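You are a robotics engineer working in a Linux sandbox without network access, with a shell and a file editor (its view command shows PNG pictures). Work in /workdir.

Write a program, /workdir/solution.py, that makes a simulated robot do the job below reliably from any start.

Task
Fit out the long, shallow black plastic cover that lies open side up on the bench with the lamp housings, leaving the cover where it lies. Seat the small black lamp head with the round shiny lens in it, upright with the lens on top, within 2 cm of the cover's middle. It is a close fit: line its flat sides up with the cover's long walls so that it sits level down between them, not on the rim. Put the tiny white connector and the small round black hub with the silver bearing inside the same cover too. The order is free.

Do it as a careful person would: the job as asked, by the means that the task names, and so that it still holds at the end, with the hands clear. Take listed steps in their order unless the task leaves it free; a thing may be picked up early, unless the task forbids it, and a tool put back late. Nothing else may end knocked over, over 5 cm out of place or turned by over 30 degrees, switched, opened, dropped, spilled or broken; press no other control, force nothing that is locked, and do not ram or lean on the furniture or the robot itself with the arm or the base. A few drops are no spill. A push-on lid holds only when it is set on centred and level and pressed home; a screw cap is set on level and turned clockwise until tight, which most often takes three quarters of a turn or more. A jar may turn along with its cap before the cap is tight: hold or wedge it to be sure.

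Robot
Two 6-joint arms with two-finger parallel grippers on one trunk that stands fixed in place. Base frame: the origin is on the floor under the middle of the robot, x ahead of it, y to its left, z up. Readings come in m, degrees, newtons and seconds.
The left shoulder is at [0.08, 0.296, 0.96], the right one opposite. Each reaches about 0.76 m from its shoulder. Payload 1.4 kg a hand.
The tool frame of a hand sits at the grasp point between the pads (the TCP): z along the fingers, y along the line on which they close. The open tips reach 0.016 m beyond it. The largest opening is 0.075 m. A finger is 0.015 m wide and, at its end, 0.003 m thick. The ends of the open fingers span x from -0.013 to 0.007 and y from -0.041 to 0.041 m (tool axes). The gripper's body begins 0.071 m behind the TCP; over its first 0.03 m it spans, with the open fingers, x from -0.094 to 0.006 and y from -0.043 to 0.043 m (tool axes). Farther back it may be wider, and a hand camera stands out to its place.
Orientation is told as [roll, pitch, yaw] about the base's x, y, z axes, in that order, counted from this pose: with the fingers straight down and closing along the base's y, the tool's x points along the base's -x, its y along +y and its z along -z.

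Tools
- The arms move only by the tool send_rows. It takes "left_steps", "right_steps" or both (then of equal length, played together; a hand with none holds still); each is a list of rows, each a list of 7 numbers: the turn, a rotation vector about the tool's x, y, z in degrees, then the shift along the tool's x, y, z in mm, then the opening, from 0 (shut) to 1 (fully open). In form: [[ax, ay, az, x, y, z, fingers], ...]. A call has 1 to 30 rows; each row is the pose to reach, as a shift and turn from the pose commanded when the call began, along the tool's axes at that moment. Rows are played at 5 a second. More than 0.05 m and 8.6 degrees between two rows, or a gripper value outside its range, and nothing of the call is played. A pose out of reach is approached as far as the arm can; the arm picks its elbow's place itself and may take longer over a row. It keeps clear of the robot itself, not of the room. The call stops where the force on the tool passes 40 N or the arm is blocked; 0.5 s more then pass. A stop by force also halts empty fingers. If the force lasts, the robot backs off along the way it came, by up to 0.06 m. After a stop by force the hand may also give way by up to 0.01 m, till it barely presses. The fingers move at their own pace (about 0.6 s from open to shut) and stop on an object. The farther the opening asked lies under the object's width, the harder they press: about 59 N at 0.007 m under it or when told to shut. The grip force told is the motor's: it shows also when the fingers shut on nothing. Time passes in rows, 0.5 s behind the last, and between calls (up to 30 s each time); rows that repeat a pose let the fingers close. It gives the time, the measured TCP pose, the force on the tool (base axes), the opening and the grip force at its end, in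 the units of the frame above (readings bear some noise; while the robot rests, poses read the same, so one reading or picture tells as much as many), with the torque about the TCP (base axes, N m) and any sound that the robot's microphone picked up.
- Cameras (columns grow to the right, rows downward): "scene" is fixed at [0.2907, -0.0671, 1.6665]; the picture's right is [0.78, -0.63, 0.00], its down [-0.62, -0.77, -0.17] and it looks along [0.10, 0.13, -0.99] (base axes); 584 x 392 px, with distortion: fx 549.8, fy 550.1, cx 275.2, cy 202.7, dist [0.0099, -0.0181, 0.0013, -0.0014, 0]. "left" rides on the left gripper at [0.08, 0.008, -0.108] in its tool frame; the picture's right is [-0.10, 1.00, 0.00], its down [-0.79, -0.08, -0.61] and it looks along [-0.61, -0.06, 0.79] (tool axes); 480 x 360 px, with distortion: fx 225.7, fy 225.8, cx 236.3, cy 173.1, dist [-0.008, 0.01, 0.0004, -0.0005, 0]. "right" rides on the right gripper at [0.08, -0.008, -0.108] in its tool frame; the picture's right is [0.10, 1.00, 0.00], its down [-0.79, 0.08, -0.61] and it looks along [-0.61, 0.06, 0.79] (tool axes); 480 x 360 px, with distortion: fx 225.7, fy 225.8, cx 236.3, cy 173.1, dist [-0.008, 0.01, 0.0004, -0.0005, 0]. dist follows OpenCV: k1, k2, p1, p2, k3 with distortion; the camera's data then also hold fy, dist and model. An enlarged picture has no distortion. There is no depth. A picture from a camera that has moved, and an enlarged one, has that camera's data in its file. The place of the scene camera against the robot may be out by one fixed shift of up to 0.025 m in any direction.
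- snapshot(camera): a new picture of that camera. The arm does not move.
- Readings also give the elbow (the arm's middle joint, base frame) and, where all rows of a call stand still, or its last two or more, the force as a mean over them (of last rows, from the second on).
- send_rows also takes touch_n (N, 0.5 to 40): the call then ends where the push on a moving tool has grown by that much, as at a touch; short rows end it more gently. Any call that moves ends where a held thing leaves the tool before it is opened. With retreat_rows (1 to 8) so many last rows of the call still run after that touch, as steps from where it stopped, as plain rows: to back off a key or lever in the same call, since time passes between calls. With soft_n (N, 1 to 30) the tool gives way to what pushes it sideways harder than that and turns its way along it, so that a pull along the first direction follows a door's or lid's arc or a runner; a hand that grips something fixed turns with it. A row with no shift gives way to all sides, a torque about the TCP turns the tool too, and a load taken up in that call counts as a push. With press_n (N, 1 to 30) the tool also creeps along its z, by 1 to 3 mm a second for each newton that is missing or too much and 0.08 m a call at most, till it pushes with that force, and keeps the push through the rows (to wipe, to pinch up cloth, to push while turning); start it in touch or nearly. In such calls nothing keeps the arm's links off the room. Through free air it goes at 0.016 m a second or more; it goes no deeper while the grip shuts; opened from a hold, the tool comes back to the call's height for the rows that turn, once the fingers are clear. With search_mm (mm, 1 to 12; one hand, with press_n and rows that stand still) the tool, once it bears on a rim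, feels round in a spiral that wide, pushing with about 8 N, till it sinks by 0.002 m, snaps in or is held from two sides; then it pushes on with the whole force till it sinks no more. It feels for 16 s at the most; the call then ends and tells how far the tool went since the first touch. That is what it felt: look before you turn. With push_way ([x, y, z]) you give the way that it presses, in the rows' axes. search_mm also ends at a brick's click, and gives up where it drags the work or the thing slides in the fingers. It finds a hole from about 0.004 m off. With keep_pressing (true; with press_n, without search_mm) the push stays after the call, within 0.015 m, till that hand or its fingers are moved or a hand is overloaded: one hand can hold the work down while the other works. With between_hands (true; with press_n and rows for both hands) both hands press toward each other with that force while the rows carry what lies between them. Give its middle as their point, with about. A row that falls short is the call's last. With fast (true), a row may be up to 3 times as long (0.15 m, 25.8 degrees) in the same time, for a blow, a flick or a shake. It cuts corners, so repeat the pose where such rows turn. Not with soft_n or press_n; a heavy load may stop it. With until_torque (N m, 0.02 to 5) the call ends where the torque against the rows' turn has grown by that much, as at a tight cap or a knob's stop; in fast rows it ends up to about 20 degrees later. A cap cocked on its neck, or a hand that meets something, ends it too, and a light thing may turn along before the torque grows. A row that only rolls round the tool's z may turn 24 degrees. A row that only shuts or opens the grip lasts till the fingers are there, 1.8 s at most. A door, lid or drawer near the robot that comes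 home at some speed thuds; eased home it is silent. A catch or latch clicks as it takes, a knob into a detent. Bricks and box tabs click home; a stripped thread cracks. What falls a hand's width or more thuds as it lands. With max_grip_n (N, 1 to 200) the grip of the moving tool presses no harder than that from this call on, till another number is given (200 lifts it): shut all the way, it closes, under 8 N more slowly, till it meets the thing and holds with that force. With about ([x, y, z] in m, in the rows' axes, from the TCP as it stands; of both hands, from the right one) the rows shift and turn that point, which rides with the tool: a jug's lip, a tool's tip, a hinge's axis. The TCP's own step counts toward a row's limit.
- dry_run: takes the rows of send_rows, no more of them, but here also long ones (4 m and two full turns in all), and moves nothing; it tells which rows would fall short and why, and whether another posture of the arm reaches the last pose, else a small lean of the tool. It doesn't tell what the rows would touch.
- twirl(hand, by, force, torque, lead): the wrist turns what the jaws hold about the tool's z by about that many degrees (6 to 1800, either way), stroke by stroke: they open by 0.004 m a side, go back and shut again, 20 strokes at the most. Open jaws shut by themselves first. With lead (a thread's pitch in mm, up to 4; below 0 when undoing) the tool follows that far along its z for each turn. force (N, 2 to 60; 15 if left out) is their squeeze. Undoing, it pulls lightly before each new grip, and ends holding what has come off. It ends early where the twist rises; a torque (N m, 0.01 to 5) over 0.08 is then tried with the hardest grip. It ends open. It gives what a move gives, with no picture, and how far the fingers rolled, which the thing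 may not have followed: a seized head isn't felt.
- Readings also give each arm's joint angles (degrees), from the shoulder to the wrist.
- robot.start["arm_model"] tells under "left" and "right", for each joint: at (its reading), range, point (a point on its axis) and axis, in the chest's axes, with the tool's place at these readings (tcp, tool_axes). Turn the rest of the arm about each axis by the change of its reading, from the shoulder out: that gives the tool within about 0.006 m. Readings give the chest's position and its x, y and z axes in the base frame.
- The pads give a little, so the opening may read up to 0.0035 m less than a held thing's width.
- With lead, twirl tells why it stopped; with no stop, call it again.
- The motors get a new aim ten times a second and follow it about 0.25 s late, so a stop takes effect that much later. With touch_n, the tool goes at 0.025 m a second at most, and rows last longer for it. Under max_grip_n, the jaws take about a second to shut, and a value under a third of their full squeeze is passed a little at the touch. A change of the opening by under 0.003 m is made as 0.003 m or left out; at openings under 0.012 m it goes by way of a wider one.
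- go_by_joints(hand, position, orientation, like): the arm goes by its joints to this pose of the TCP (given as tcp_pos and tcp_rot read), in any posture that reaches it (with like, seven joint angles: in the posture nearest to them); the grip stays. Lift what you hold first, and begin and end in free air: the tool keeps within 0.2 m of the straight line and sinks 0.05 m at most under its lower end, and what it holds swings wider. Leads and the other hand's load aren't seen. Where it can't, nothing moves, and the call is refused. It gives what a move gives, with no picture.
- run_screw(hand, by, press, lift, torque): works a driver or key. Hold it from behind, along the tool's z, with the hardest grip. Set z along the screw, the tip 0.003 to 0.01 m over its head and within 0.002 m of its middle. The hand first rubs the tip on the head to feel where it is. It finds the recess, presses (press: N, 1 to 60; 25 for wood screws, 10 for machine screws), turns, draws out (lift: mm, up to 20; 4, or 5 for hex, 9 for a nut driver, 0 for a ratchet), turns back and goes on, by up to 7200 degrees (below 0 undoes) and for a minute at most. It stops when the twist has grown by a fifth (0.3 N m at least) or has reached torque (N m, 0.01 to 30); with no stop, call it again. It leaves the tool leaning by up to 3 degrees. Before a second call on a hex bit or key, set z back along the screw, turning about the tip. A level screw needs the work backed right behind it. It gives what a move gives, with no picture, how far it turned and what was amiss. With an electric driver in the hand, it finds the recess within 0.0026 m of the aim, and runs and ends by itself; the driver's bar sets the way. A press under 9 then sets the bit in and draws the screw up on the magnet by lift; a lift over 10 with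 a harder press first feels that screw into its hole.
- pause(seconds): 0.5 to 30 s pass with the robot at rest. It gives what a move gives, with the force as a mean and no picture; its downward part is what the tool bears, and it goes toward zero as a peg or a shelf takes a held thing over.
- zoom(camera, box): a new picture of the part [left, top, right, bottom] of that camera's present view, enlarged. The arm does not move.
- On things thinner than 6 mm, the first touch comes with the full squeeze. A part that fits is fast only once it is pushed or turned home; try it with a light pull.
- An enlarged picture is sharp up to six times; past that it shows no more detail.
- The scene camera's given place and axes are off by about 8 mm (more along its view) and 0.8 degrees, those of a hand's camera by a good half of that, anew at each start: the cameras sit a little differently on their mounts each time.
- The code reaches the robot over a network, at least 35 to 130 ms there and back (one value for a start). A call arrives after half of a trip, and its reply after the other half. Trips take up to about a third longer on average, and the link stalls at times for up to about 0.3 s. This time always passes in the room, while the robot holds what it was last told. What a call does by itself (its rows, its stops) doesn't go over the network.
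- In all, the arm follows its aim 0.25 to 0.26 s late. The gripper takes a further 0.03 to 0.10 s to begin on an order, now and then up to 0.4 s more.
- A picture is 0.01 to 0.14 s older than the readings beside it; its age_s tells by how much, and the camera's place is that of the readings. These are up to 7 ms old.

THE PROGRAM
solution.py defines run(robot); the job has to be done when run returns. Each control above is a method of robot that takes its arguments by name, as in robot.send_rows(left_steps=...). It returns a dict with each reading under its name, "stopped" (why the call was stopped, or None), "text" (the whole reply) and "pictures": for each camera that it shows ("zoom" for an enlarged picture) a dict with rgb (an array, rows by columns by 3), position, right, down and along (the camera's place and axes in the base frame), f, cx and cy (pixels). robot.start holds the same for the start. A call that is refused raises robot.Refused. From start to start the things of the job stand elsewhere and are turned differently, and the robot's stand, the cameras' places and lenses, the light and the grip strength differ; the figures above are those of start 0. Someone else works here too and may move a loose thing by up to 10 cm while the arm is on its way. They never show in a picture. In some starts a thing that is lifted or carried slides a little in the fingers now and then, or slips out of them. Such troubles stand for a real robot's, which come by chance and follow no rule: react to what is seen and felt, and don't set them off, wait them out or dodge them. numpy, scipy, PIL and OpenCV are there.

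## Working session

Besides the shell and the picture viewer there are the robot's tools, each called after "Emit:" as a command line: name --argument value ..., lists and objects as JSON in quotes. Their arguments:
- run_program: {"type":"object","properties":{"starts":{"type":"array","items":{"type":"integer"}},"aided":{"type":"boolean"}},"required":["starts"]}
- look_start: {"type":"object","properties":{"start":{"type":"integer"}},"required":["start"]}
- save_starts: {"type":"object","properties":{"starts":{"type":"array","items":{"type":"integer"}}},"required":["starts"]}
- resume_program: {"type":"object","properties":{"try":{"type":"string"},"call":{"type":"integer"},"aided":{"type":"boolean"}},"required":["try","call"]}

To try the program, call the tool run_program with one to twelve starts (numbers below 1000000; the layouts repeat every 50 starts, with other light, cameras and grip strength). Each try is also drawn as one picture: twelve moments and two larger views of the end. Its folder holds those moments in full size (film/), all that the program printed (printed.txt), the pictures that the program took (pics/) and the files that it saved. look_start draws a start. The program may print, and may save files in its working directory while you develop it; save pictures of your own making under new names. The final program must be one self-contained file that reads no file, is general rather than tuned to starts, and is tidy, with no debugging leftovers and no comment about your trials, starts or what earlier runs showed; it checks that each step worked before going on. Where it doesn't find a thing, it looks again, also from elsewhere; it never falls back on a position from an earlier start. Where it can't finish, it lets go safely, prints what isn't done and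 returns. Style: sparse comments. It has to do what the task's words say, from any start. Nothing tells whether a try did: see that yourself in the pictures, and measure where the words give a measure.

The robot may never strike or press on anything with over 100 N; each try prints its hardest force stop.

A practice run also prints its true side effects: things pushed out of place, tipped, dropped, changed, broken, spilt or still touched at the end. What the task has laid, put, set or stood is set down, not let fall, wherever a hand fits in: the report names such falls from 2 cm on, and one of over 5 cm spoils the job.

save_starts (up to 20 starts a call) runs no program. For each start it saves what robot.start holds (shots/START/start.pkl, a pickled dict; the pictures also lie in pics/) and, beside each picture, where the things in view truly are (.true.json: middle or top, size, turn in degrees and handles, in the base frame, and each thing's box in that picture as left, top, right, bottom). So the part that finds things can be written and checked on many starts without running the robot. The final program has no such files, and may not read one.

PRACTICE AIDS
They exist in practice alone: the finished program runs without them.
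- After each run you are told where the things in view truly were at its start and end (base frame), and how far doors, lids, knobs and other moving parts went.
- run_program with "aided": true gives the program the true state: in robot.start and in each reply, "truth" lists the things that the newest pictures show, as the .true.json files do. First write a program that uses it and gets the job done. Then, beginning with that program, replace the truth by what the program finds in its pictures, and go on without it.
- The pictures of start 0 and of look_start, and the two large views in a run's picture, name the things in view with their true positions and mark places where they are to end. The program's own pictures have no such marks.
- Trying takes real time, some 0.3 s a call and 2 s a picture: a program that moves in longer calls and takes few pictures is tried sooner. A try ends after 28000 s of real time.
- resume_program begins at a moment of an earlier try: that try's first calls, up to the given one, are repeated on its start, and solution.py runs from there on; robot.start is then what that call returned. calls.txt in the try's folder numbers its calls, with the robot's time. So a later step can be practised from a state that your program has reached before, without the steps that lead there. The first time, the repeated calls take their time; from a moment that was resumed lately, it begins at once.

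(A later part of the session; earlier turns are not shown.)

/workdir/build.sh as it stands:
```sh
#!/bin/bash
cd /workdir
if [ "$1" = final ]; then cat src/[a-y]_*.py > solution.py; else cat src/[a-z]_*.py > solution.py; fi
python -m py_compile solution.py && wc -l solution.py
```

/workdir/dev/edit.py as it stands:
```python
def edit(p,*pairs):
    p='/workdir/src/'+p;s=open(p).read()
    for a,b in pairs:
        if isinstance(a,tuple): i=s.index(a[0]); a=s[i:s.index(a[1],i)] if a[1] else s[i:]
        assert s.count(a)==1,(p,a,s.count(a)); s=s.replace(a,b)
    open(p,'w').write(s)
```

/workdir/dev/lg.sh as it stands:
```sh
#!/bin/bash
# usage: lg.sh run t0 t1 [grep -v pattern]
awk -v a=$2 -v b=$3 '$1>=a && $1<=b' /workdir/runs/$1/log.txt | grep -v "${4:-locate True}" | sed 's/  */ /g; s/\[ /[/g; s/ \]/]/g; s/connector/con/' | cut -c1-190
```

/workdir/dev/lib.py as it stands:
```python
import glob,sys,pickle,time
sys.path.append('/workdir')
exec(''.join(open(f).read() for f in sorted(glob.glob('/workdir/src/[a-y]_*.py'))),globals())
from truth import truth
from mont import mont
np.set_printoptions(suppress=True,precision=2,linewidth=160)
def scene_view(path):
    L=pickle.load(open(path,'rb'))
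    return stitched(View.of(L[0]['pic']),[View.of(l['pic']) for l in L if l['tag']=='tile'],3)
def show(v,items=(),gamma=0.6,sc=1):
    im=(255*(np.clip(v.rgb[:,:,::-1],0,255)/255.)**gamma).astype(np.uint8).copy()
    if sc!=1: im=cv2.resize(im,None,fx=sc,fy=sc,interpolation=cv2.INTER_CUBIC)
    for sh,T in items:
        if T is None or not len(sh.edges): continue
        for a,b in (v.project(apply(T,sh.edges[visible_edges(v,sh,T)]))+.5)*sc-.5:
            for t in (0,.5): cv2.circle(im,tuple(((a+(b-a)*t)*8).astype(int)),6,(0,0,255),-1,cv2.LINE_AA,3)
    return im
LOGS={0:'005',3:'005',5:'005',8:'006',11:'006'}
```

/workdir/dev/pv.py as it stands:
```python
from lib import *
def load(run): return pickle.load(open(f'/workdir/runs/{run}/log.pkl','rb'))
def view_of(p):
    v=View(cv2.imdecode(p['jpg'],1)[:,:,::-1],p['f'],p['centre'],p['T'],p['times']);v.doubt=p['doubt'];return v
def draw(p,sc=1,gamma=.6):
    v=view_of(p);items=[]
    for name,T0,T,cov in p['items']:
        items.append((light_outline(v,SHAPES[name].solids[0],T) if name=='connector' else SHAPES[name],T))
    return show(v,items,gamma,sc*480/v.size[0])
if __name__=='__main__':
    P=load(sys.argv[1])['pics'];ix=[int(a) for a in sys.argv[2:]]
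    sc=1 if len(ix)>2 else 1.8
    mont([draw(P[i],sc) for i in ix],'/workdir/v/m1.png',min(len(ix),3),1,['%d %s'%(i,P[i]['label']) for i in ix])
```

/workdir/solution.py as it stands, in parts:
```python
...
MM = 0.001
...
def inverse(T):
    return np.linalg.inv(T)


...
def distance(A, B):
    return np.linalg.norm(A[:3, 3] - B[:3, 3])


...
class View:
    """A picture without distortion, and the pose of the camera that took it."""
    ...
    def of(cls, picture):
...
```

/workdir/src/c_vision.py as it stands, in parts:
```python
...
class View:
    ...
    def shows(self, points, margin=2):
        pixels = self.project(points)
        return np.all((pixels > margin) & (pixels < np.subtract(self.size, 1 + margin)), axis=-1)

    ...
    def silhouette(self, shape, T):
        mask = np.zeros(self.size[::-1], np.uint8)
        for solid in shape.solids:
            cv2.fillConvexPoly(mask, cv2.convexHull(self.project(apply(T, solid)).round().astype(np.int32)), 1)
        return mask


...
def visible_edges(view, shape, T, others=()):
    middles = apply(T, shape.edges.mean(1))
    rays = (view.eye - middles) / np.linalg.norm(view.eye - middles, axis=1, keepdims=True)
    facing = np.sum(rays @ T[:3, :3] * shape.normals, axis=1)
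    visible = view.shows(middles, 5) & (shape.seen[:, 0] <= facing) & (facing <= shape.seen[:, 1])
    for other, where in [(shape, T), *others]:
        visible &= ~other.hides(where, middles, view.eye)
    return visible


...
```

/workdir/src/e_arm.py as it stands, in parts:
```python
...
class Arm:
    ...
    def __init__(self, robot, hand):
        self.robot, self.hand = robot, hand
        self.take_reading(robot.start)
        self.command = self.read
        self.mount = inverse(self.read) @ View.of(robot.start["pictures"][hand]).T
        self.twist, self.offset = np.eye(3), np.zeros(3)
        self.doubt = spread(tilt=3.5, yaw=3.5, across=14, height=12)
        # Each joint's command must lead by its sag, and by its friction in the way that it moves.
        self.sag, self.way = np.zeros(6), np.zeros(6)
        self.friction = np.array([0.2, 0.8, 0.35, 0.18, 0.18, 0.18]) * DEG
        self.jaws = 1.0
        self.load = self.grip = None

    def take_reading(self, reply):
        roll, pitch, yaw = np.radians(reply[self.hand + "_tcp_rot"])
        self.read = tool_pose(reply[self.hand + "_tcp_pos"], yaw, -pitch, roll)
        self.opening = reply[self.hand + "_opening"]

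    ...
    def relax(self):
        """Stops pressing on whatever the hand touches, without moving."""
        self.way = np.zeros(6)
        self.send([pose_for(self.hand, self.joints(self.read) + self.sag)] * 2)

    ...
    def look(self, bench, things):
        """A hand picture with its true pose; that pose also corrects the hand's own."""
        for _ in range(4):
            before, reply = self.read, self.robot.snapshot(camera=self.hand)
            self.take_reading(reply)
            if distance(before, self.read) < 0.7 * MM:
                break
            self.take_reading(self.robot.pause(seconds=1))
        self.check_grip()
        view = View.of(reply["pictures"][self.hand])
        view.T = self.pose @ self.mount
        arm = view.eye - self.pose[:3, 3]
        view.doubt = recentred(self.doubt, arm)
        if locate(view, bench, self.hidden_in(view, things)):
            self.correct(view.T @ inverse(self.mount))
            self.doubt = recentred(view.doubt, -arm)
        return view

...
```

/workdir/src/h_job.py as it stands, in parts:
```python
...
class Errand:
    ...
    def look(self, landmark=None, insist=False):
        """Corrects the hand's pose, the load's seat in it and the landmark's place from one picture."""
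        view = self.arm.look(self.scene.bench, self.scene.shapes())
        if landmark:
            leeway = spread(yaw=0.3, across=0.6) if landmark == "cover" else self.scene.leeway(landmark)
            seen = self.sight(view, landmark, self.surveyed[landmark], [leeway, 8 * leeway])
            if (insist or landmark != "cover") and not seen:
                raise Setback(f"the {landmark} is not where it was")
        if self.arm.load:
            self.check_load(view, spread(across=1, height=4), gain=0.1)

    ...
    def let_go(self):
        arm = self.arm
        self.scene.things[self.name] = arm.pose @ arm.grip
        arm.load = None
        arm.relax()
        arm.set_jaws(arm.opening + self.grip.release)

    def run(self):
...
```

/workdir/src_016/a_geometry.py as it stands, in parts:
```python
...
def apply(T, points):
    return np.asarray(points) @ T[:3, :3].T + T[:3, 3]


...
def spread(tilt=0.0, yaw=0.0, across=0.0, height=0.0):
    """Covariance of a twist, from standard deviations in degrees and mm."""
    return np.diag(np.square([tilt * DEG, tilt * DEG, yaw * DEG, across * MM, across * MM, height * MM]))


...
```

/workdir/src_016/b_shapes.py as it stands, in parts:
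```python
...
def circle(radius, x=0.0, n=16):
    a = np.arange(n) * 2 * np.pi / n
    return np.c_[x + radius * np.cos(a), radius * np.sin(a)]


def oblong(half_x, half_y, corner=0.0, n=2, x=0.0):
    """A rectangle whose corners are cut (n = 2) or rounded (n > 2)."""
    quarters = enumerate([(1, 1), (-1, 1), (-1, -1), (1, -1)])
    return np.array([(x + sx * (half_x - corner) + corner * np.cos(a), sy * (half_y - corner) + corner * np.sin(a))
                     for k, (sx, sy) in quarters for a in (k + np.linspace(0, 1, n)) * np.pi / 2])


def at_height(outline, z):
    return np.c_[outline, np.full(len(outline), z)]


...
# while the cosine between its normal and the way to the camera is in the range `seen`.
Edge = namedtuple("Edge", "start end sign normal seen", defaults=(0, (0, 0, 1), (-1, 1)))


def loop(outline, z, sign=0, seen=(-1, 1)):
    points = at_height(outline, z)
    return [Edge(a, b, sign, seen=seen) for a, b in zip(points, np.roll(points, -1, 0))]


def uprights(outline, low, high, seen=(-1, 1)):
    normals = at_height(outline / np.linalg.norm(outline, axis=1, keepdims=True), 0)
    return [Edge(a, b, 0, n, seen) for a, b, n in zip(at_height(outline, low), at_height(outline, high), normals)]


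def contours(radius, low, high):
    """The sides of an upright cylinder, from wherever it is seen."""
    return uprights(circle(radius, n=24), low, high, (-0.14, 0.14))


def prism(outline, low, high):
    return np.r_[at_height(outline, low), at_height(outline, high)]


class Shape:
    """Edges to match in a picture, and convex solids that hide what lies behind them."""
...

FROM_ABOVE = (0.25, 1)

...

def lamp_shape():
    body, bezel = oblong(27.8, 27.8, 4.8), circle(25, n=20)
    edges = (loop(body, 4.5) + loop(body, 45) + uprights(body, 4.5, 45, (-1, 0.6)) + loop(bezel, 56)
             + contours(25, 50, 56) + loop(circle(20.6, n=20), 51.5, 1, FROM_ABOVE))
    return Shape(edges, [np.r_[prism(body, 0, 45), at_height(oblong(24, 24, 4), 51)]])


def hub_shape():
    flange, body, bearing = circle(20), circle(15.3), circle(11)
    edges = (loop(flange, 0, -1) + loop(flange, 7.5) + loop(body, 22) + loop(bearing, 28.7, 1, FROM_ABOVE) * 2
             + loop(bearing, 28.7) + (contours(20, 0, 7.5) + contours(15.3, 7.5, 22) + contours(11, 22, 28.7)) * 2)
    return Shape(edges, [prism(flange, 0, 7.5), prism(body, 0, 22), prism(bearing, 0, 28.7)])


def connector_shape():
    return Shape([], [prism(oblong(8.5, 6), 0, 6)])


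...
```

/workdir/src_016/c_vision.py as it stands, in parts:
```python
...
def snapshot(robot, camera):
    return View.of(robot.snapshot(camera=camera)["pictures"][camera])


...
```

Emit:
run_program --starts '[4,29,8,20]' --aided true

```text
start 4: the program ran to its end; ended at 40 s after 29 calls; force stops 0; side effects: none; picture: runs/017_start4/film.png
truly, at the start (base frame, m): lamp head middle [0.455, 0.007, 0.778], turned -143.0 degrees; black yoke cover middle [0.511, -0.134, 0.761], turned -145.0 degrees; dropped connector middle [0.425, -0.047, 0.753], turned 145.0 degrees; red-dot spindle hub middle [0.553, 0.22, 0.761], turned 45.0 degrees; insulating tape middle [0.347, 0.148, 0.759], turned 45.0 degrees; red-dot hub bearing middle [0.553, 0.22, 0.775], slid to 0.0 (shut 0.0, open 0.007); black lamp housing middle [0.678, 0.131, 0.845], turned 31.0 degrees
truly, at the end (base frame, m): lamp head middle [0.455, 0.007, 0.778], turned -143.0 degrees; black yoke cover middle [0.511, -0.134, 0.761], turned -145.0 degrees; dropped connector middle [0.425, -0.047, 0.753], turned 145.0 degrees; red-dot spindle hub middle [0.553, 0.22, 0.761], turned 45.0 degrees; black lamp housing middle [0.595, 0.529, 0.845], turned 55.0 degrees; insulating tape middle [0.347, 0.148, 0.759], turned 45.0 degrees
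truly, parts that move: red-dot hub bearing slides from 0 (shut) to 7 (open) mm: 0 at the start, 0 to 0 on the way, 0 at the end
 _run
    errand.run()
    ~~~~~~~~~~^^
  File "solution.py", line 1416, in run
    self.pick_up()
    ~~~~~~~~~~~~^^
  File "solution.py", line 1335, in pick_up
    self.look()
    ~~~~~~~~~^^
  File "solution.py", line 1257, in look
    view = self.arm.look(self.scene.bench, self.scene.shapes())
  File "solution.py", line 911, in look
    self.take_reading(reply)
    ~~~~~~~~~~~~~~~~~^^^^^^^
  File "solution.py", line 790, in take_reading
    roll, pitch, yaw = np.radians(reply[self.hand + "_tcp_rot"])
                                  ~~~~~^^^^^^^^^^^^^^^^^^^^^^^^
KeyError: 'right_tcp_rot'

start 29: the program ran to its end; ended at 39 s after 29 calls; force stops 0; side effects: none; picture: runs/017_start29/film.png
truly, at the start (base frame, m): lamp head middle [0.51, 0.046, 0.778], turned -54.0 degrees; black yoke cover middle [0.583, -0.016, 0.761], turned -139.0 degrees; dropped connector middle [0.482, -0.017, 0.753], turned 101.0 degrees; red-dot spindle hub middle [0.512, 0.16, 0.761], turned 145.0 degrees; insulating tape middle [0.417, 0.148, 0.759], turned 45.0 degrees; red-dot hub bearing middle [0.512, 0.16, 0.775], slid to 0.0 (shut 0.0, open 0.007); black lamp housing middle [0.748, 0.131, 0.845], turned 31.0 degrees
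truly, at the end (base frame, m): lamp head middle [0.51, 0.046, 0.778], turned -54.0 degrees; black yoke cover middle [0.583, -0.016, 0.761], turned -139.0 degrees; dropped connector middle [0.482, -0.017, 0.753], turned 101.0 degrees; red-dot spindle hub middle [0.512, 0.16, 0.761], turned 145.0 degrees; insulating tape middle [0.417, 0.148, 0.759], turned 45.0 degrees; black lamp housing middle [0.665, 0.529, 0.845], turned 55.0 degrees; red-dot hub bearing middle [0.512, 0.16, 0.775], slid to 0.0 (shut 0.0, open 0.007)
truly, parts that move: red-dot hub bearing slides from 0 (shut) to 7 (open) mm: 0 at the start, 0 to 0 on the way, 0 at the end
 _run
    errand.run()
    ~~~~~~~~~~^^
  File "solution.py", line 1416, in run
    self.pick_up()
    ~~~~~~~~~~~~^^
  File "solution.py", line 1335, in pick_up
    self.look()
    ~~~~~~~~~^^
  File "solution.py", line 1257, in look
    view = self.arm.look(self.scene.bench, self.scene.shapes())
  File "solution.py", line 911, in look
    self.take_reading(reply)
    ~~~~~~~~~~~~~~~~~^^^^^^^
  File "solution.py", line 790, in take_reading
    roll, pitch, yaw = np.radians(reply[self.hand + "_tcp_rot"])
                                  ~~~~~^^^^^^^^^^^^^^^^^^^^^^^^
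KeyError: 'right_tcp_rot'

start 8: the program ran to its end; ended at 40 s after 29 calls; force stops 0; side effects: none; picture: runs/017_start8/film.png
truly, at the start (base frame, m): lamp head middle [0.344, -0.009, 0.778], turned -144.0 degrees; black yoke cover middle [0.527, -0.082, 0.761], turned 25.0 degrees; dropped connector middle [0.4, -0.048, 0.753], turned -13.0 degrees; red-dot spindle hub middle [0.446, 0.105, 0.761], turned 25.0 degrees; insulating tape middle [0.347, 0.148, 0.759], turned 45.0 degrees; red-dot hub bearing middle [0.446, 0.105, 0.775], slid to 0.0 (shut 0.0, open 0.007); black lamp housing middle [0.678, 0.131, 0.845], turned 31.0 degrees
truly, at the end (base frame, m): lamp head middle [0.344, -0.009, 0.778], turned -144.0 degrees; black yoke cover middle [0.527, -0.082, 0.761], turned 25.0 degrees; dropped connector middle [0.4, -0.048, 0.753], turned -13.0 degrees; red-dot spindle hub middle [0.446, 0.105, 0.761], turned 25.0 degrees; insulating tape middle [0.347, 0.148, 0.759], turned 45.0 degrees; red-dot hub bearing middle [0.446, 0.105, 0.775], slid to 0.0 (shut 0.0, open 0.007); black lamp housing middle [0.595, 0.529, 0.845], turned 55.0 degrees
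truly, parts that move: red-dot hub bearing slides from 0 (shut) to 7 (open) mm: 0 at the start, 0 to 0 on the way, 0 at the end
 _run
    errand.run()
    ~~~~~~~~~~^^
  File "solution.py", line 1416, in run
    self.pick_up()
    ~~~~~~~~~~~~^^
  File "solution.py", line 1335, in pick_up
    self.look()
    ~~~~~~~~~^^
  File "solution.py", line 1257, in look
    view = self.arm.look(self.scene.bench, self.scene.shapes())
  File "solution.py", line 911, in look
    self.take_reading(reply)
    ~~~~~~~~~~~~~~~~~^^^^^^^
  File "solution.py", line 790, in take_reading
    roll, pitch, yaw = np.radians(reply[self.hand + "_tcp_rot"])
                                  ~~~~~^^^^^^^^^^^^^^^^^^^^^^^^
KeyError: 'right_tcp_rot'

start 20: the program ran to its end; ended at 40 s after 29 calls; force stops 0; side effects: none; picture: runs/017_start20/film.png
truly, at the start (base frame, m): lamp head middle [0.385, 0.048, 0.778], turned 53.0 degrees; black yoke cover middle [0.6, -0.077, 0.761], turned 45.0 degrees; dropped connector middle [0.515, -0.008, 0.753], turned -102.0 degrees; red-dot spindle hub middle [0.466, 0.093, 0.761], turned -150.0 degrees; insulating tape middle [0.347, 0.148, 0.759], turned 45.0 degrees; red-dot hub bearing middle [0.466, 0.093, 0.775], slid to 0.0 (shut 0.0, open 0.007); black lamp housing middle [0.678, 0.131, 0.845], turned 31.0 degrees
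truly, at the end (base frame, m): lamp head middle [0.385, 0.048, 0.778], turned 53.0 degrees; black yoke cover middle [0.6, -0.077, 0.761], turned 45.0 degrees; dropped connector middle [0.515, -0.008, 0.753], turned -102.0 degrees; red-dot spindle hub middle [0.466, 0.093, 0.761], turned -150.0 degrees; insulating tape middle [0.347, 0.148, 0.759], turned 45.0 degrees; red-dot hub bearing middle [0.466, 0.093, 0.775], slid to 0.0 (shut 0.0, open 0.007); black lamp housing middle [0.595, 0.529, 0.845], turned 55.0 degrees
truly, parts that move: red-dot hub bearing slides from 0 (shut) to 7 (open) mm: 0 at the start, 0 to 0 on the way, 0 at the end
 _run
    errand.run()
    ~~~~~~~~~~^^
  File "solution.py", line 1416, in run
    self.pick_up()
    ~~~~~~~~~~~~^^
  File "solution.py", line 1335, in pick_up
    self.look()
    ~~~~~~~~~^^
  File "solution.py", line 1257, in look
    view = self.arm.look(self.scene.bench, self.scene.shapes())
  File "solution.py", line 911, in look
    self.take_reading(reply)
    ~~~~~~~~~~~~~~~~~^^^^^^^
  File "solution.py", line 790, in take_reading
    roll, pitch, yaw = np.radians(reply[self.hand + "_tcp_rot"])
                                  ~~~~~^^^^^^^^^^^^^^^^^^^^^^^^
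KeyError: 'right_tcp_rot'
```

```bash
cd /workdir; python - <<'E'
import sys;sys.path.append('dev')
from edit import edit
edit('e_arm.py',(('''        for _ in range(4):
            before, reply''','        view.T = self.pose @ self.mount'),'''        for _ in range(4):
            view = View.of(self.robot.snapshot(camera=self.hand)["pictures"][self.hand])
            if distance(view.T, self.read @ self.mount_as_read) < 0.7 * MM:
                break
            self.take_reading(self.robot.pause(seconds=1))
'''),
('self.mount = inverse(self.read) @ View','self.mount = self.mount_as_read = inverse(self.read) @ View'))
E
./build.sh; cat /tmp/exp.py >> solution.py
```

```text
1617 solution.py
```

Emit:
run_program --starts '[4,29]' --aided true

```text
start 4: the program ran to its end; ended at 463 s after 560 calls; force stops 0; side effects: none; picture: runs/018_start4/film.png
truly, at the start (base frame, m): lamp head middle [0.455, 0.007, 0.778], turned -143.0 degrees; black yoke cover middle [0.511, -0.134, 0.761], turned -145.0 degrees; dropped connector middle [0.425, -0.047, 0.753], turned 145.0 degrees; red-dot spindle hub middle [0.553, 0.22, 0.761], turned 45.0 degrees; insulating tape middle [0.347, 0.148, 0.759], turned 45.0 degrees; red-dot hub bearing middle [0.553, 0.22, 0.775], slid to 0.0 (shut 0.0, open 0.007); black lamp housing middle [0.678, 0.131, 0.845], turned 31.0 degrees
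truly, at the end (base frame, m): lamp head middle [0.501, -0.126, 0.791], turned -144.0 degrees; black yoke cover middle [0.508, -0.127, 0.761], turned -144.0 degrees; dropped connector middle [0.425, -0.047, 0.753], turned 145.0 degrees; red-dot spindle hub middle [0.553, 0.22, 0.761], turned 45.0 degrees; black lamp housing middle [0.595, 0.529, 0.845], turned 55.0 degrees
truly, parts that move: red-dot hub bearing slides from 0 (shut) to 7 (open) mm: 0 at the start, 0 to 0 on the way, 0 at the end

start 29: the program ran to its end; ended at 662 s after 784 calls; force stops 0; side effects: none; picture: runs/018_start29/film.png
truly, at the start (base frame, m): lamp head middle [0.51, 0.046, 0.778], turned -54.0 degrees; black yoke cover middle [0.583, -0.016, 0.761], turned -139.0 degrees; dropped connector middle [0.482, -0.017, 0.753], turned 101.0 degrees; red-dot spindle hub middle [0.512, 0.16, 0.761], turned 145.0 degrees; insulating tape middle [0.417, 0.148, 0.759], turned 45.0 degrees; red-dot hub bearing middle [0.512, 0.16, 0.775], slid to 0.0 (shut 0.0, open 0.007); black lamp housing middle [0.748, 0.131, 0.845], turned 31.0 degrees
truly, at the end (base frame, m): lamp head middle [0.568, -0.005, 0.791], turned -46.0 degrees; black yoke cover middle [0.575, -0.006, 0.761], turned -136.0 degrees; dropped connector middle [0.482, -0.017, 0.753], turned 101.0 degrees; red-dot spindle hub middle [0.512, 0.16, 0.761], turned 145.0 degrees; black lamp housing middle [0.665, 0.529, 0.845], turned 55.0 degrees
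truly, parts that move: red-dot hub bearing slides from 0 (shut) to 7 (open) mm: 0 at the start, 0 to 0 on the way, 0 at the end
74 the right hand does not get to its place
```

```bash
cd /workdir; for r in runs/018_start*; do echo == $r; grep "EXP\|PRINT\|calibrate\|real" $r/log.txt | sed 's/  */ /g; s/\[ /[/g; s/ \]/]/g; s/EXP //; s/yaw //' | cut -c1-150; done
```

```text
== runs/018_start29
 11.6 calibrate left 0.7398774750965899 [78.1 8.2 -102.8]
 24.5 calibrate right 0.864785739340042 [81.5 -9.7 -109.9]
 74.1 PRINT the right hand does not get to its place
 84.2 end [14.6 -96.2 0.] r[0. 0. 161.1] -54.0 tilt 0 z [0. 56.]
 156.7 hand [1.5 -39.6 179.8]
 164.0 0 1 held [4.3 -2.7 13.4] r[1.2 0.3 -179.2] -46.0 tilt 1 z [12. 70.] rel [4.4 -2.6 41.] F None
 165.6 0 1 relaxed [4.2 -2.5 13.3] r[1.2 0.4 -179.2] -46.0 tilt 1 z [12. 70.] rel [3.6 -1.9 41.] F None
 168.2 0 1 open [4. -2.5 13.4] r[1.1 0.3 -179.3] -47.0 tilt 7 z [10. 72.] rel [3.8 -4.8 41.] F None
 178.1 end [4.7 -4.4 13.8] r[-8.2 0.6 -179.7] -48.0 tilt 10 z [8. 73.] rel [4.6 -6.8 40.]
 249.1 hand [6.9 -34.7 176.5]
 249.1 4 0 held [4.3 -4.8 13.7] r[5.6 0.2 -179.5] -48.0 tilt 6 z [11. 73.] rel [2.9 -1.3 42.] F None
 252.6 4 0 open [4.1 -6.7 13.8] r[6. 0.2 -179.2] -48.0 tilt 3 z [12. 70.] rel [2.4 -4.8 41.] F None
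 269.1 end [3.5 -5.6 14.1] r[-2.3 0.7 -178.9] -48.0 tilt 3 z [12. 70.] rel [2.4 -4.8 41.]
 316.0 hand [2.8 -40.5 179.3]
 316.0 0 0 held [4.9 -5.1 12.3] r[2.1 -0.5 -178.9] -47.0 tilt 1 z [13. 70.] rel [6.5 -3.3 41.] F None
 319.4 0 0 open [4.8 -5.5 12.] r[2.2 -0.5 -179.] -47.0 tilt 3 z [11. 70.] rel [6.5 -4.7 41.] F None
 329.3 end [7. -5.5 14.1] r[-2.2 0.7 -179.6] -47.0 tilt 3 z [11. 70.] rel [6.5 -4.7 41.]
 422.6 hand [7.2 -39.9 177.2]
 422.6 4 1 held [6.5 -6.8 13.] r[5.5 -0.1 -178.2] -45.0 tilt 5 z [11. 72.] rel [8.5 0.3 42.] F None
 425.1 4 1 relaxed [6.7 -6.7 13.1] r[5.5 -0.1 -178.3] -45.0 tilt 5 z [11. 72.] rel [7.8 -0.4 42.] F None
 427.5 4 1 open [3.9 -6. 15.6] r[5.3 -0.6 -178.3] -46.0 tilt 2 z [12. 70.] rel [7.9 -3.3 41.] F None
 437.6 end [8.6 -0.9 13.4] r[-15.1 0.6 -179.6] -47.0 tilt 14 z [6. 74.] rel [8. -7.5 40.]
 486.5 hand [1. -34.9 179.7]
 486.5 0 1 held [4.4 -3.9 13.3] r[0.8 0.1 -179.7] -47.0 tilt 1 z [13. 69.] rel [2.2 -3.5 41.] F None
 488.9 0 1 relaxed [5.6 -3.6 14.1] r[0.8 0.5 -179.8] -47.0 tilt 1 z [13. 70.] rel [2.9 -2.7 42.] F None
 491.4 0 1 open [3.3 -3. 15.3] r[0.6 0.1 -179.7] -47.0 tilt 7 z [9. 72.] rel [3. -5.6 41.] F None
 507.7 end [3.9 -3.2 13.3] r[-7.1 0.6 -179.5] -47.0 tilt 7 z [9. 72.] rel [3. -5.6 41.]
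 561.8 hand [6.6 -35.2 177.2]
 569.3 4 0 held [4.9 -4.2 13.5] r[5.4 -0.4 -178.9] -45.0 tilt 5 z [11. 72.] rel [4.3 -1.3 41.] F None
 571.6 4 0 open [7.1 -6. 12.7] r[5.9 -0. -178.7] -46.0 tilt 3 z [11. 70.] rel [3.6 -4.9 41.] F None
 581.3 end [4.5 -5.2 13.9] r[-2.7 0.3 -178.5] -46.0 tilt 3 z [11. 70.] rel [3.6 -4.9 41.]
 648.1 hand [1.3 -34.8 179.4]
 648.1 0 0 held [5.4 -4.1 13.3] r[1.1 0.2 -179.9] -46.0 tilt 2 z [12. 70.] rel [4.3 -4.2 41.] F None
 651.2 0 0 open [4.9 -7.2 13.6] r[1.7 0.1 -179.7] -46.0 tilt 5 z [11. 71.] rel [4.3 -5.6 41.] F None
 661.2 end [4.5 -3.9 13.5] r[-5. 0.6 -179.9] -46.0 tilt 5 z [11. 71.] rel [4.3 -5.6 41.]
 661.2 real 798.9257111549377 calls 784
== runs/018_start4
 12.5 calibrate left 0.7950156089562425 [75.8 6.5 -107.3]
 25.4 calibrate right 0.8582757435245765 [83.1 -9.6 -107.]
 77.3 hand [6. -20.1 178.2]
 77.3 4 1 held [6. -4.7 13.7] r[5.6 -0.1 -179.8] -145.0 tilt 6 z [11. 72.] rel [4.7 -2. 42.] F None
 79.7 4 1 relaxed [6.1 -4.5 13.7] r[5.5 -0.1 -179.6] -145.0 tilt 6 z [11. 72.] rel [5.2 -1.2 41.] F None
 82.2 4 1 open [4.1 -4.2 13.9] r[5.5 -0.5 -179.6] -145.0 tilt 2 z [12. 70.] rel [5.2 -4.8 41.] F None
 91.2 end [5.2 -4.2 12.5] r[-2.2 -0.7 179.9] -145.0 tilt 2 z [12. 70.] rel [5.2 -4.8 41.]
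 131.1 hand [1.9 -19.6 179.5]
 131.1 0 1 held [4.6 -4.9 12.6] r[1.8 0.4 -179.8] -145.0 tilt 2 z [13. 71.] rel [4.1 -2.9 42.] F None
 133.8 0 1 relaxed [4.6 -4.9 12.6] r[1.7 0.4 -179.9] -145.0 tilt 2 z [13. 71.] rel [4.1 -2.9 42.] F None
 136.4 0 1 open [4.1 -6.1 13.] r[1.7 0.4 -179.8] -145.0 tilt 7 z [9. 72.] rel [3.2 -5.9 41.] F None
 145.4 end [3.3 -2.7 12.9] r[-8.5 -1.2 -179.4] -145.0 tilt 7 z [9. 72.] rel [3.2 -5.9 41.]
 185.2 hand [6.2 -24.9 177.9]
 185.2 4 0 held [4.2 -4.4 13.5] r[5.7 -0. -179.5] -144.0 tilt 6 z [11. 73.] rel [3.9 -1.5 42.] F None
 188.5 4 0 open [3.8 -5.7 13.6] r[5.9 -0.2 -179.4] -144.0 tilt 3 z [11. 70.] rel [3.8 -5.1 41.] F None
 197.5 end [3.6 -3.4 12.7] r[-3.6 -0.3 -179.] -144.0 tilt 3 z [11. 70.] rel [3.8 -5.1 41.]
 236.1 hand [1.1 -19.8 179.7]
 236.1 0 0 held [5.6 -4.7 13.] r[1. 0.2 -179.9] -145.0 tilt 1 z [13. 70.] rel [4.9 -3.4 41.] F None
 239.6 0 0 open [5.1 -5.7 12.8] r[1.2 0.2 -179.9] -145.0 tilt 6 z [10. 72.] rel [4.6 -5.7 41.] F None
 248.9 end [5.5 -3.2 12.8] r[-6.7 -0.2 -179.4] -145.0 tilt 6 z [10. 72.] rel [4.6 -5.7 41.]
 286.6 hand [5.5 -19.9 178.5]
 286.6 4 1 held [5.9 -4.6 13.9] r[5.2 0. -179.6] -145.0 tilt 5 z [11. 73.] rel [4.7 -2. 42.] F None
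 289.3 4 1 relaxed [5.8 -4.6 14.] r[5.2 -0. -179.6] -145.0 tilt 5 z [11. 73.] rel [4.7 -2. 42.] F None
 291.9 4 1 open [5.7 -4.8 14.2] r[5.2 -0. -179.6] -145.0 tilt 3 z [11. 70.] rel [4.3 -4.3 41.] F None
 301.1 end [4.7 -3.2 12.7] r[-5.7 -0.4 -179.6] -145.0 tilt 5 z [10. 71.] rel [4.6 -5.7 41.]
 352.2 hand [1.4 -25.4 179.9]
 352.2 0 1 held [6. -4. 13.] r[1.2 -0.4 -179.5] -144.0 tilt 2 z [12. 71.] rel [6.3 -3.2 41.] F None
 354.8 0 1 relaxed [7.1 -3.9 13.1] r[1.2 -0.2 -179.6] -144.0 tilt 2 z [13. 71.] rel [7.7 -3. 42.] F None
 357.4 0 1 open [5. -3.4 13.5] r[1.1 -0.6 -179.5] -145.0 tilt 6 z [10. 71.] rel [6.8 -6. 41.] F None
 366.4 end [7.3 -3.2 12.6] r[-5.9 -0.3 -179.8] -145.0 tilt 5 z [10. 71.] rel [6.8 -6. 41.]
 403.2 hand [6.4 -19.9 177.6]
 403.2 4 0 held [5.1 -5. 13.9] r[6. -0.1 -180.] -145.0 tilt 6 z [11. 73.] rel [5.2 -1.2 42.] F None
 406.7 4 0 open [5. -6.2 13.8] r[6.1 -0.1 -179.8] -145.0 tilt 4 z [11. 71.] rel [5.2 -4.8 41.] F None
 415.9 end [5. -3.5 12.4] r[-4.3 -0.3 -179.4] -145.0 tilt 4 z [11. 71.] rel [5.2 -4.8 41.]
 450.4 hand [1.5 -19.7 179.6]
 450.4 0 0 held [3.6 -4.7 12.7] r[1.4 0.3 -179.9] -144.0 tilt 1 z [13. 70.] rel [4.9 -3.5 41.] F None
 453.5 0 0 open [4. -6.6 13.] r[1.9 0.4 -179.8] -144.0 tilt 3 z [11. 70.] rel [5.1 -4.9 41.] F None
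 462.6 end [4.4 -3.5 12.4] r[-4.2 -0.5 -179.7] -144.0 tilt 3 z [11. 70.] rel [5.1 -4.9 41.]
 462.6 real 584.4527702331543 calls 560
```

```bash
cd /workdir; dev/lg.sh 018_start29 36 75 'XXX' | sed 's/| true.*//' | cut -c1-170; sed -n '28,75p' runs/018_start29/calls.txt | cut -c1-40 | awk '{printf "%s; ", $0}'
```

```text
 39.1 move #27 r [300.6 -120.9 270.] r[0. -25. 36.7] miss [-0.7 1.3 -1.4] [-0.2 0.2 -0.1] open 75.0 F [-1.6, -2.6, -1.7]
 40.7 jaws 0.075 0.075 0.1
 47.3 locate True -1 shift [2.2 -3.3 -1.] turn [-1.1 -1.3 -2.7] sd [0.2 0.3 0.2 2.2 1.2 1.7]
 50.7 move #37 r [491. 20.9 142.1] r[0. -40. 36.4] miss [-0.6 -0.7 0.1] [0. 0.2 -0.1] open 75.0 F [-5.7, -4.7, -0.8]
 54.0 locate True -1 shift [-1.3 1.6 1.6] turn [-0.3 0.7 0.1] sd [0.2 0.2 0.2 0.7 0.6 0.7]
 54.0 fit #1 lamp 0.79 [518. 39.3 -0.4] r[-0. 0. 35.3] moved [0.4 -1.4 -0.4] 
 56.8 move #44 r [513.4 36.3 87.1] r[-0. -40. 35.3] miss [-1.5 -1.4 -0.8] [-0.5 0.3 -0.] open 75.0 F [-5.2, -3.0, 0.1]
 56.8 locate True -1 shift [-1.5 1.1 -0.8] turn [0.1 -0.1 0.3] sd [0.2 0.2 0.2 0.6 0.4 0.6]
 56.8 fit #2 lamp 0.68 [517. 39.6 -0.5] r[0.1 0.2 36.5] moved [-0.6 -1. -0.5] 
 59.1 move #47 r [512.6 36.3 42.1] r[0. -40. 36.5] miss [0.1 0.5 0.4] [0.3 -0.1 -0.] open 75.0 F [3.1, 3.0, 0.0]
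 60.8 locate True -1 shift [0.6 0.4 0.2] turn [-0.1 0.1 -0.] sd [0.2 0.2 0.2 0.4 0.3 0.4]
 60.8 fit #3 lamp 0.59 [514.4 37.3 -0.5] r[0. 0.2 33.1] moved [-3.2 -3.4 -0.5] 
 60.8 fit #4 lamp 0.70 [517.4 38.2 -0.5] r[-0.1 0. 22.6] moved [-0.3 -2.5 -0.5] 
 62.9 move #52 r [512.1 36.1 42.1] r[0. -40. 22.6] miss [1.4 0.5 0.9] [0.5 -0.2 0.2] open 75.0 F [-3.6, -3.3, 1.1]
 62.9 locate True -1 shift [1.1 -1.9 -1.2] turn [0.3 -0.4 -0.1] sd [0.2 0.2 0.2 0.4 0.3 0.4]
 62.9 fit #5 lamp 0.75 [516.6 39.3 -0.4] r[0. 0.1 35.9] moved [-1.1 -1.4 -0.4] 
 64.9 move #55 r [512.1 36. 42.1] r[-0. -40. 35.9] miss [0.6 0.1 0.8] [0.2 -0.2 -0.] open 75.0 F [-4.6, -3.2, 0.1]
 64.9 locate True -1 shift [-0.9 1.8 0.6] turn [-0.5 0.5 0.1] sd [0.2 0.2 0.2 0.4 0.3 0.4]
 64.9 fit #6 lamp 0.61 [514.9 37.4 -0.7] r[0.1 0.3 36.8] moved [-2.7 -3.3 -0.7] 
 64.9 fit #7 lamp 0.68 [517.3 38.2 -0.6] r[-0.1 0.1 22.7] moved [-0.3 -2.5 -0.6] 
 67.0 move #58 r [512.1 36.1 42.1] r[0. -40. 22.7] miss [0.6 -0.1 0.4] [0.3 -0.1 0.1] open 75.0 F [-2.8, -3.5, 1.8]
 67.0 locate True -1 shift [0.9 -1.7 -1.1] turn [0.2 -0.5 -0.2] sd [0.2 0.2 0.2 0.4 0.3 0.4]
 67.0 fit #8 lamp 0.75 [516.4 39.3 -0.3] r[0. 0.1 36.1] moved [-1.2 -1.3 -0.3] 
 69.0 move #61 r [511.9 36. 42.1] r[0. -40. 36.1] miss [0.6 0.9 0.6] [0.1 -0. 0.1] open 75.0 F [-7.3, -4.5, 1.2]
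 70.8 locate True -1 shift [-0.9 1.8 0.8] turn [-0.5 0.6 0.1] sd [0.2 0.2 0.2 0.4 0.3 0.4]
 70.8 fit #9 lamp 0.64 [516.6 37.9 -0.5] r[-0.1 0.2 33.] moved [-1. -2.7 -0.5] 
 72.4 move #66 r [511.9 35.1 42.1] r[-0. -40. 33.1] miss [-0.8 0.5 -2.7] [-0.2 0.1 0.1] open 75.0 F [4.7, 2.9, -1.7]
 72.4 locate True -1 shift [0.7 -1.7 -1.3] turn [-0.1 -0. -0.] sd [0.2 0.2 0.2 0.4 0.3 0.3]
 72.4 fit #10 lamp 0.63 [516.3 39. -0.3] r[0. 0.1 36.6] moved [-1.4 -1.7 -0.3] 
 74.1 move #69 r [511.8 35.7 42.1] r[-0. -40. 36.6] miss [-0.4 -0.3 -2.] [-0.2 0.3 0.1] open 75.0 F [1.0, 0.7, -2.7]
 74.1 locate True -1 shift [-1.1 1.5 0.5] turn [-0.2 0.2 0.1] sd [0.2 0.2 0.2 0.4 0.3 0.4]
 74.1 fit #11 lamp 0.61 [513.3 36.9 0.2] r[-0. 0. 34.] moved [-4.4 -3.8 0.2] 
 74.1 fit #12 lamp 0.70 [517.2 38.2 -0.5] r[-0.1 0.1 23.3] moved [-0.4 -2.4 -0.5] 
 74.1 PRINT the right hand does not get to its place
28 40.7 s send_rows; 29 40.7 s snapshot; 30 42.3 s pause; 31 42.4 s snapshot; 32 44.0 s pause; 33 44.1 s snapshot; 34 45.7 s pause; 35 45.7 s snapshot; 36 47.3 s pause; 37 50.7 s send_rows; 38 50.8 s snapshot; 39 52.4 s pause; 40 52.4 s snapshot; 41 54.0 s pause; 42 54.1 s snapshot; 43 54.8 s zoom; 44 56.8 s send_rows; 45 56.8 s snapshot; 46 57.4 s zoom; 47 59.1 s send_rows; 48 59.2 s snapshot; 49 60.8 s pause; 50 60.8 s snapshot; 51 61.2 s zoom; 52 62.9 s send_rows; 53 63.0 s snapshot; 54 63.4 s zoom; 55 64.9 s send_rows; 56 65.0 s snapshot; 57 65.4 s zoom; 58 67.0 s send_rows; 59 67.1 s snapshot; 60 67.5 s zoom; 61 69.0 s send_rows; 62 69.1 s snapshot; 63 70.8 s pause; 64 70.9 s snapshot; 65 71.3 s zoom; 66 72.4 s send_rows; 67 72.5 s snapshot; 68 73.0 s zoom; 69 74.1 s send_rows; 70 74.1 s snapshot; 71 74.5 s zoom; 72 76.8 s send_rows; 73 83.4 s send_rows; 74 84.2 s go_by_joints; 75 84.3 s snapshot; 
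```

```bash
cd /workdir/dev; python pv.py 018_start29 2 3 4 5 9 10
```

```text
(no output)
```

View /workdir/v/m1.png

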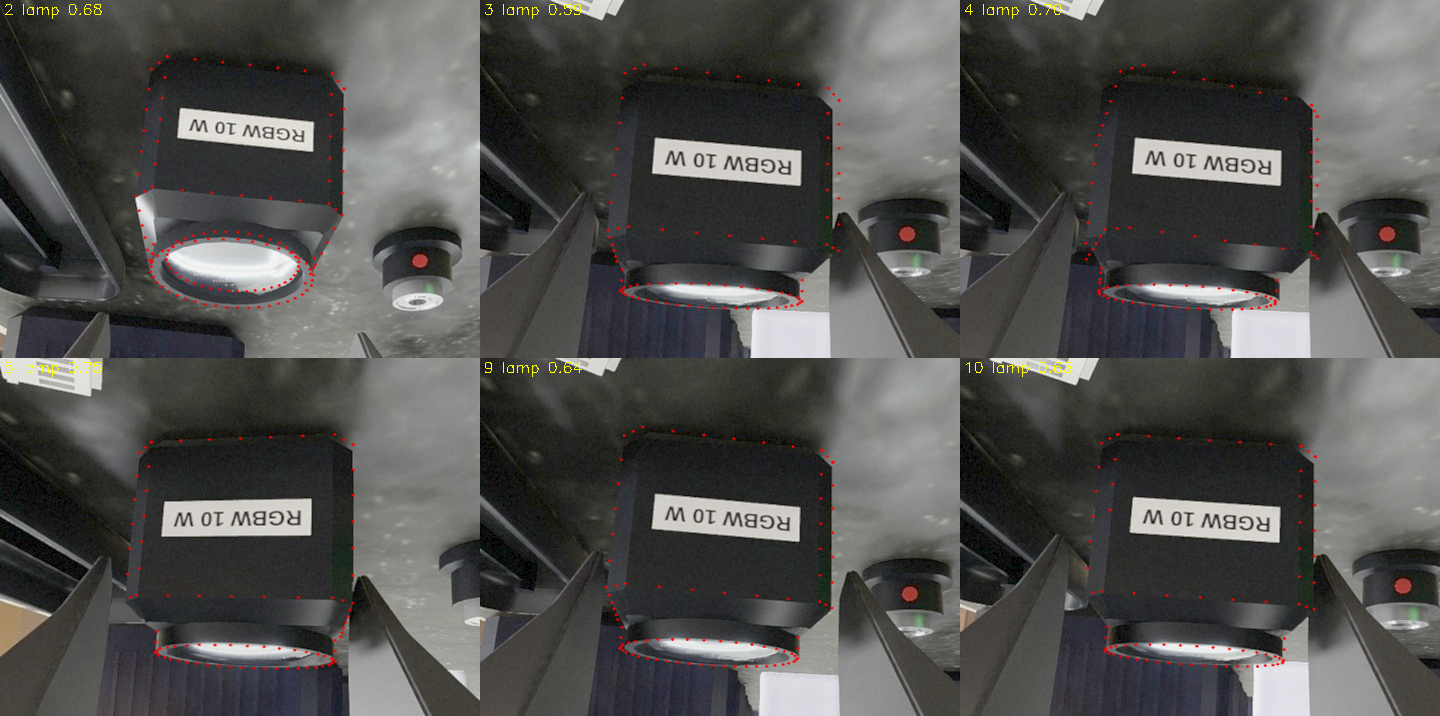

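```bash
cd /workdir; python - <<'E'
import sys;sys.path.append('dev')
from edit import edit
edit('e_arm.py',('self.mount_as_read) < 0.7 * MM','self.mount_as_read) < 2.5 * MM'))
edit('b_shapes.py',(('def uprights','def prism('),'''def contours(outline, low, high):
    """The upright edges of a regular prism, which count only where they are its silhouette."""
    corners = zip(at_height(outline, low), at_height(outline, high))
    sides = np.roll(outline, -1, 0) - outline
    sides /= np.linalg.norm(sides, axis=1, keepdims=True)
    normals, limit = at_height(np.roll(sides, 1, 0) - sides, 0), np.sin(np.pi / len(outline))
    return [Edge(a, b, 0, n / np.linalg.norm(n), (-limit, limit)) for (a, b), n in zip(corners, normals)]


'''),
(('def lamp_shape','def connector_shape'),'''def lamp_shape():
    body, ends, bezel = oblong(27.9, 27.9, 4.9), oblong(23, 23), circle(25, n=20)
    edges = (loop(ends, 0) + loop(body, 5) + contours(body, 5, 45) * 2 + loop(body, 45) + loop(bezel, 56)
             + contours(bezel, 50, 56) + loop(circle(20.6, n=20), 51.5, 1, FROM_ABOVE))
    return Shape(edges, [np.r_[prism(body, 5, 45), prism(ends, 0, 50)]])


def hub_shape():
    flange, body, bearing = circle(20), circle(15.3), circle(11)
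    sides = contours(flange, 0, 7.5) + contours(body, 7.5, 22) + contours(bearing, 22, 28.7)
    edges = (loop(flange, 0, -1) + loop(flange, 7.5) + loop(body, 22) + loop(bearing, 28.7)
             + (sides + loop(bearing, 28.7, 1, FROM_ABOVE)) * 2)
    return Shape(edges, [prism(flange, 0, 7.5), prism(body, 0, 22), prism(bearing, 0, 28.7)])


'''))
edit('c_vision.py',(('    rays = (view.eye - middles)','    visible = view.shows(middles, 5) &'),'''    rays, along = apply(inverse(T), view.eye) - shape.edges.mean(1), shape.edges[:, 1] - shape.edges[:, 0]
    facing = np.sum(rays * shape.normals, 1) * np.linalg.norm(along, axis=1) / np.linalg.norm(np.cross(rays, along), axis=1)
'''))
edit('h_job.py',('[leeway, 8 * leeway]','[leeway, leeway + spread(yaw=1, across=2 if landmark == "cover" else 6)]'),
('''        arm.load = None
        arm.relax()
''','''        arm.load = None
        if self.name != "lamp":
            arm.relax()
'''))
E
sed -i 's/Edge = namedtuple("Edge", "start end sign normal seen", defaults=(0, (0, 0, 1), (-1, 1)))/Edge = namedtuple("Edge", "start end sign normal seen", defaults=(0, (0, 0, 0), (-1, 1)))/; s/def loop(outline, z, sign=0, seen=(-1, 1)):/def loop(outline, z, sign=0, seen=(-2, 2)):/; s/return \[Edge(a, b, sign, seen=seen) for/return [Edge(a, b, sign, (0, 0, 1), seen) for/; s/FROM_ABOVE = (0.25, 1)/FROM_ABOVE = (0.3, 2)/' src/b_shapes.py; cd dev; python t12.py 016 lamp,hub 2;  python t12.py 018 lamp 3; python t14.py | cut -c1-70 | head -14
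```

```text
lamp -20 56 old [0.49 0.58] new [0.67 0.73] off [0.46 0.52] |d| old [1.35 2.73] new [1.64 5.33] depth -0.4 0.6
lamp 15 109 old [0.67 0.72] new [0.69 0.76] off [0.38 0.44] |d| old [0.98 2.39] new [0.93 2.14] depth 0.5 0.2
lamp 30 31 old [0.71 0.77] new [0.73 0.8 ] off [0.38 0.7 ] |d| old [1.41 2.2 ] new [1.33 2.24] depth 0.0 -0.0
lamp 50 2 old [0.8 0.8] new [0.8  0.81] off [0.34 0.34] |d| old [1.93 2.88] new [2.43 3.59] depth 0.5 0.5
hub -20 78 old [0.4  0.51] new [0.62 0.76] off [0.48 0.55] |d| old [1.97 4.63] new [1.72 3.61] depth 0.0 0.5
hub 15 68 old [0.58 0.76] new [0.65 0.77] off [0.38 0.53] |d| old [1.13 2.54] new [0.78 2.25] depth -0.5 -0.1
hub 30 30 old [0.64 0.8 ] new [0.63 0.8 ] off [0.33 0.73] |d| old [1.86 2.69] new [1.94 2.6 ] depth -0.4 -0.2
hub 50 1 old [0.86 0.86] new [0.86 0.86] off [0.29 0.29] |d| old [2.19 2.19] new [2.25 2.25] depth 0.5 0.7
lamp -20 36 old [0.58 0.65] new [0.61 0.66] off [0.38 0.47] |d| old [0.91 2.9 ] new [1.17 3.27] depth 0.4 0.4
lamp 15 39 old [0.72 0.75] new [0.75 0.79] off [0.38 0.56] |d| old [0.91 1.37] new [0.97 1.51] depth 0.6 0.5
lamp 30 16 old [0.77 0.79] new [0.77 0.8 ] off [0.37 0.79] |d| old [1.28 2.03] new [1.2  2.02] depth 0.7 0.5
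0 cov 0.75 lam 0.71 hub 0.69 con 0.69 rise 5.2 dev [2. 1. 1. 1.]
1 cov 0.80 lam 0.71 hub 0.65 con 0.77 rise 22.6 dev [1. 1. 3. 2.]
2 cov 0.79 lam 0.74 hub 0.70 con 0.71 rise 31.1 dev [1. 1. 2. 2.]
3 cov 0.78 lam 0.72 hub 0.52 con 0.57 rise 10.5 dev [1. 1. 1. 0.]
4 cov 0.82 lam 0.58 hub 0.53 con 0.72 rise 6.0 dev [1. 1. 1. 1.]
8 cov 0.80 lam 0.74 hub 0.66 con 0.70 rise 28.2 dev [1. 1. 1. 0.]
10 cov 0.80 lam 0.70 hub 0.75 con 0.66 rise 30.6 dev [0. 0. 1. 2.]
11 cov 0.76 lam 0.70 hub 0.67 con 0.63 rise 27.0 dev [0. 2. 1. 1.]
13 cov 0.77 lam 0.79 hub 0.75 con 0.72 rise 24.7 dev [2. 0. 2. 0.]
16 cov 0.74 lam 0.63 hub 0.60 con 0.57 MISSING rise 28.7 dev [4. 3. 0.
18 cov 0.83 lam 0.77 hub 0.71 con 0.72 rise 10.9 dev [0. 0. 1. 1.]
29 cov 0.74 lam 0.72 hub 0.67 con 0.73 rise 11.0 dev [1. 1. 1. 0.]
31 cov 0.80 lam 0.64 hub 0.55 con 0.71 rise 18.8 dev [3. 2. 2. 3.]
39 cov 0.75 lam 0.65 hub 0.64 con 0.60 rise 25.0 dev [1. 1. 1. 2.]
```

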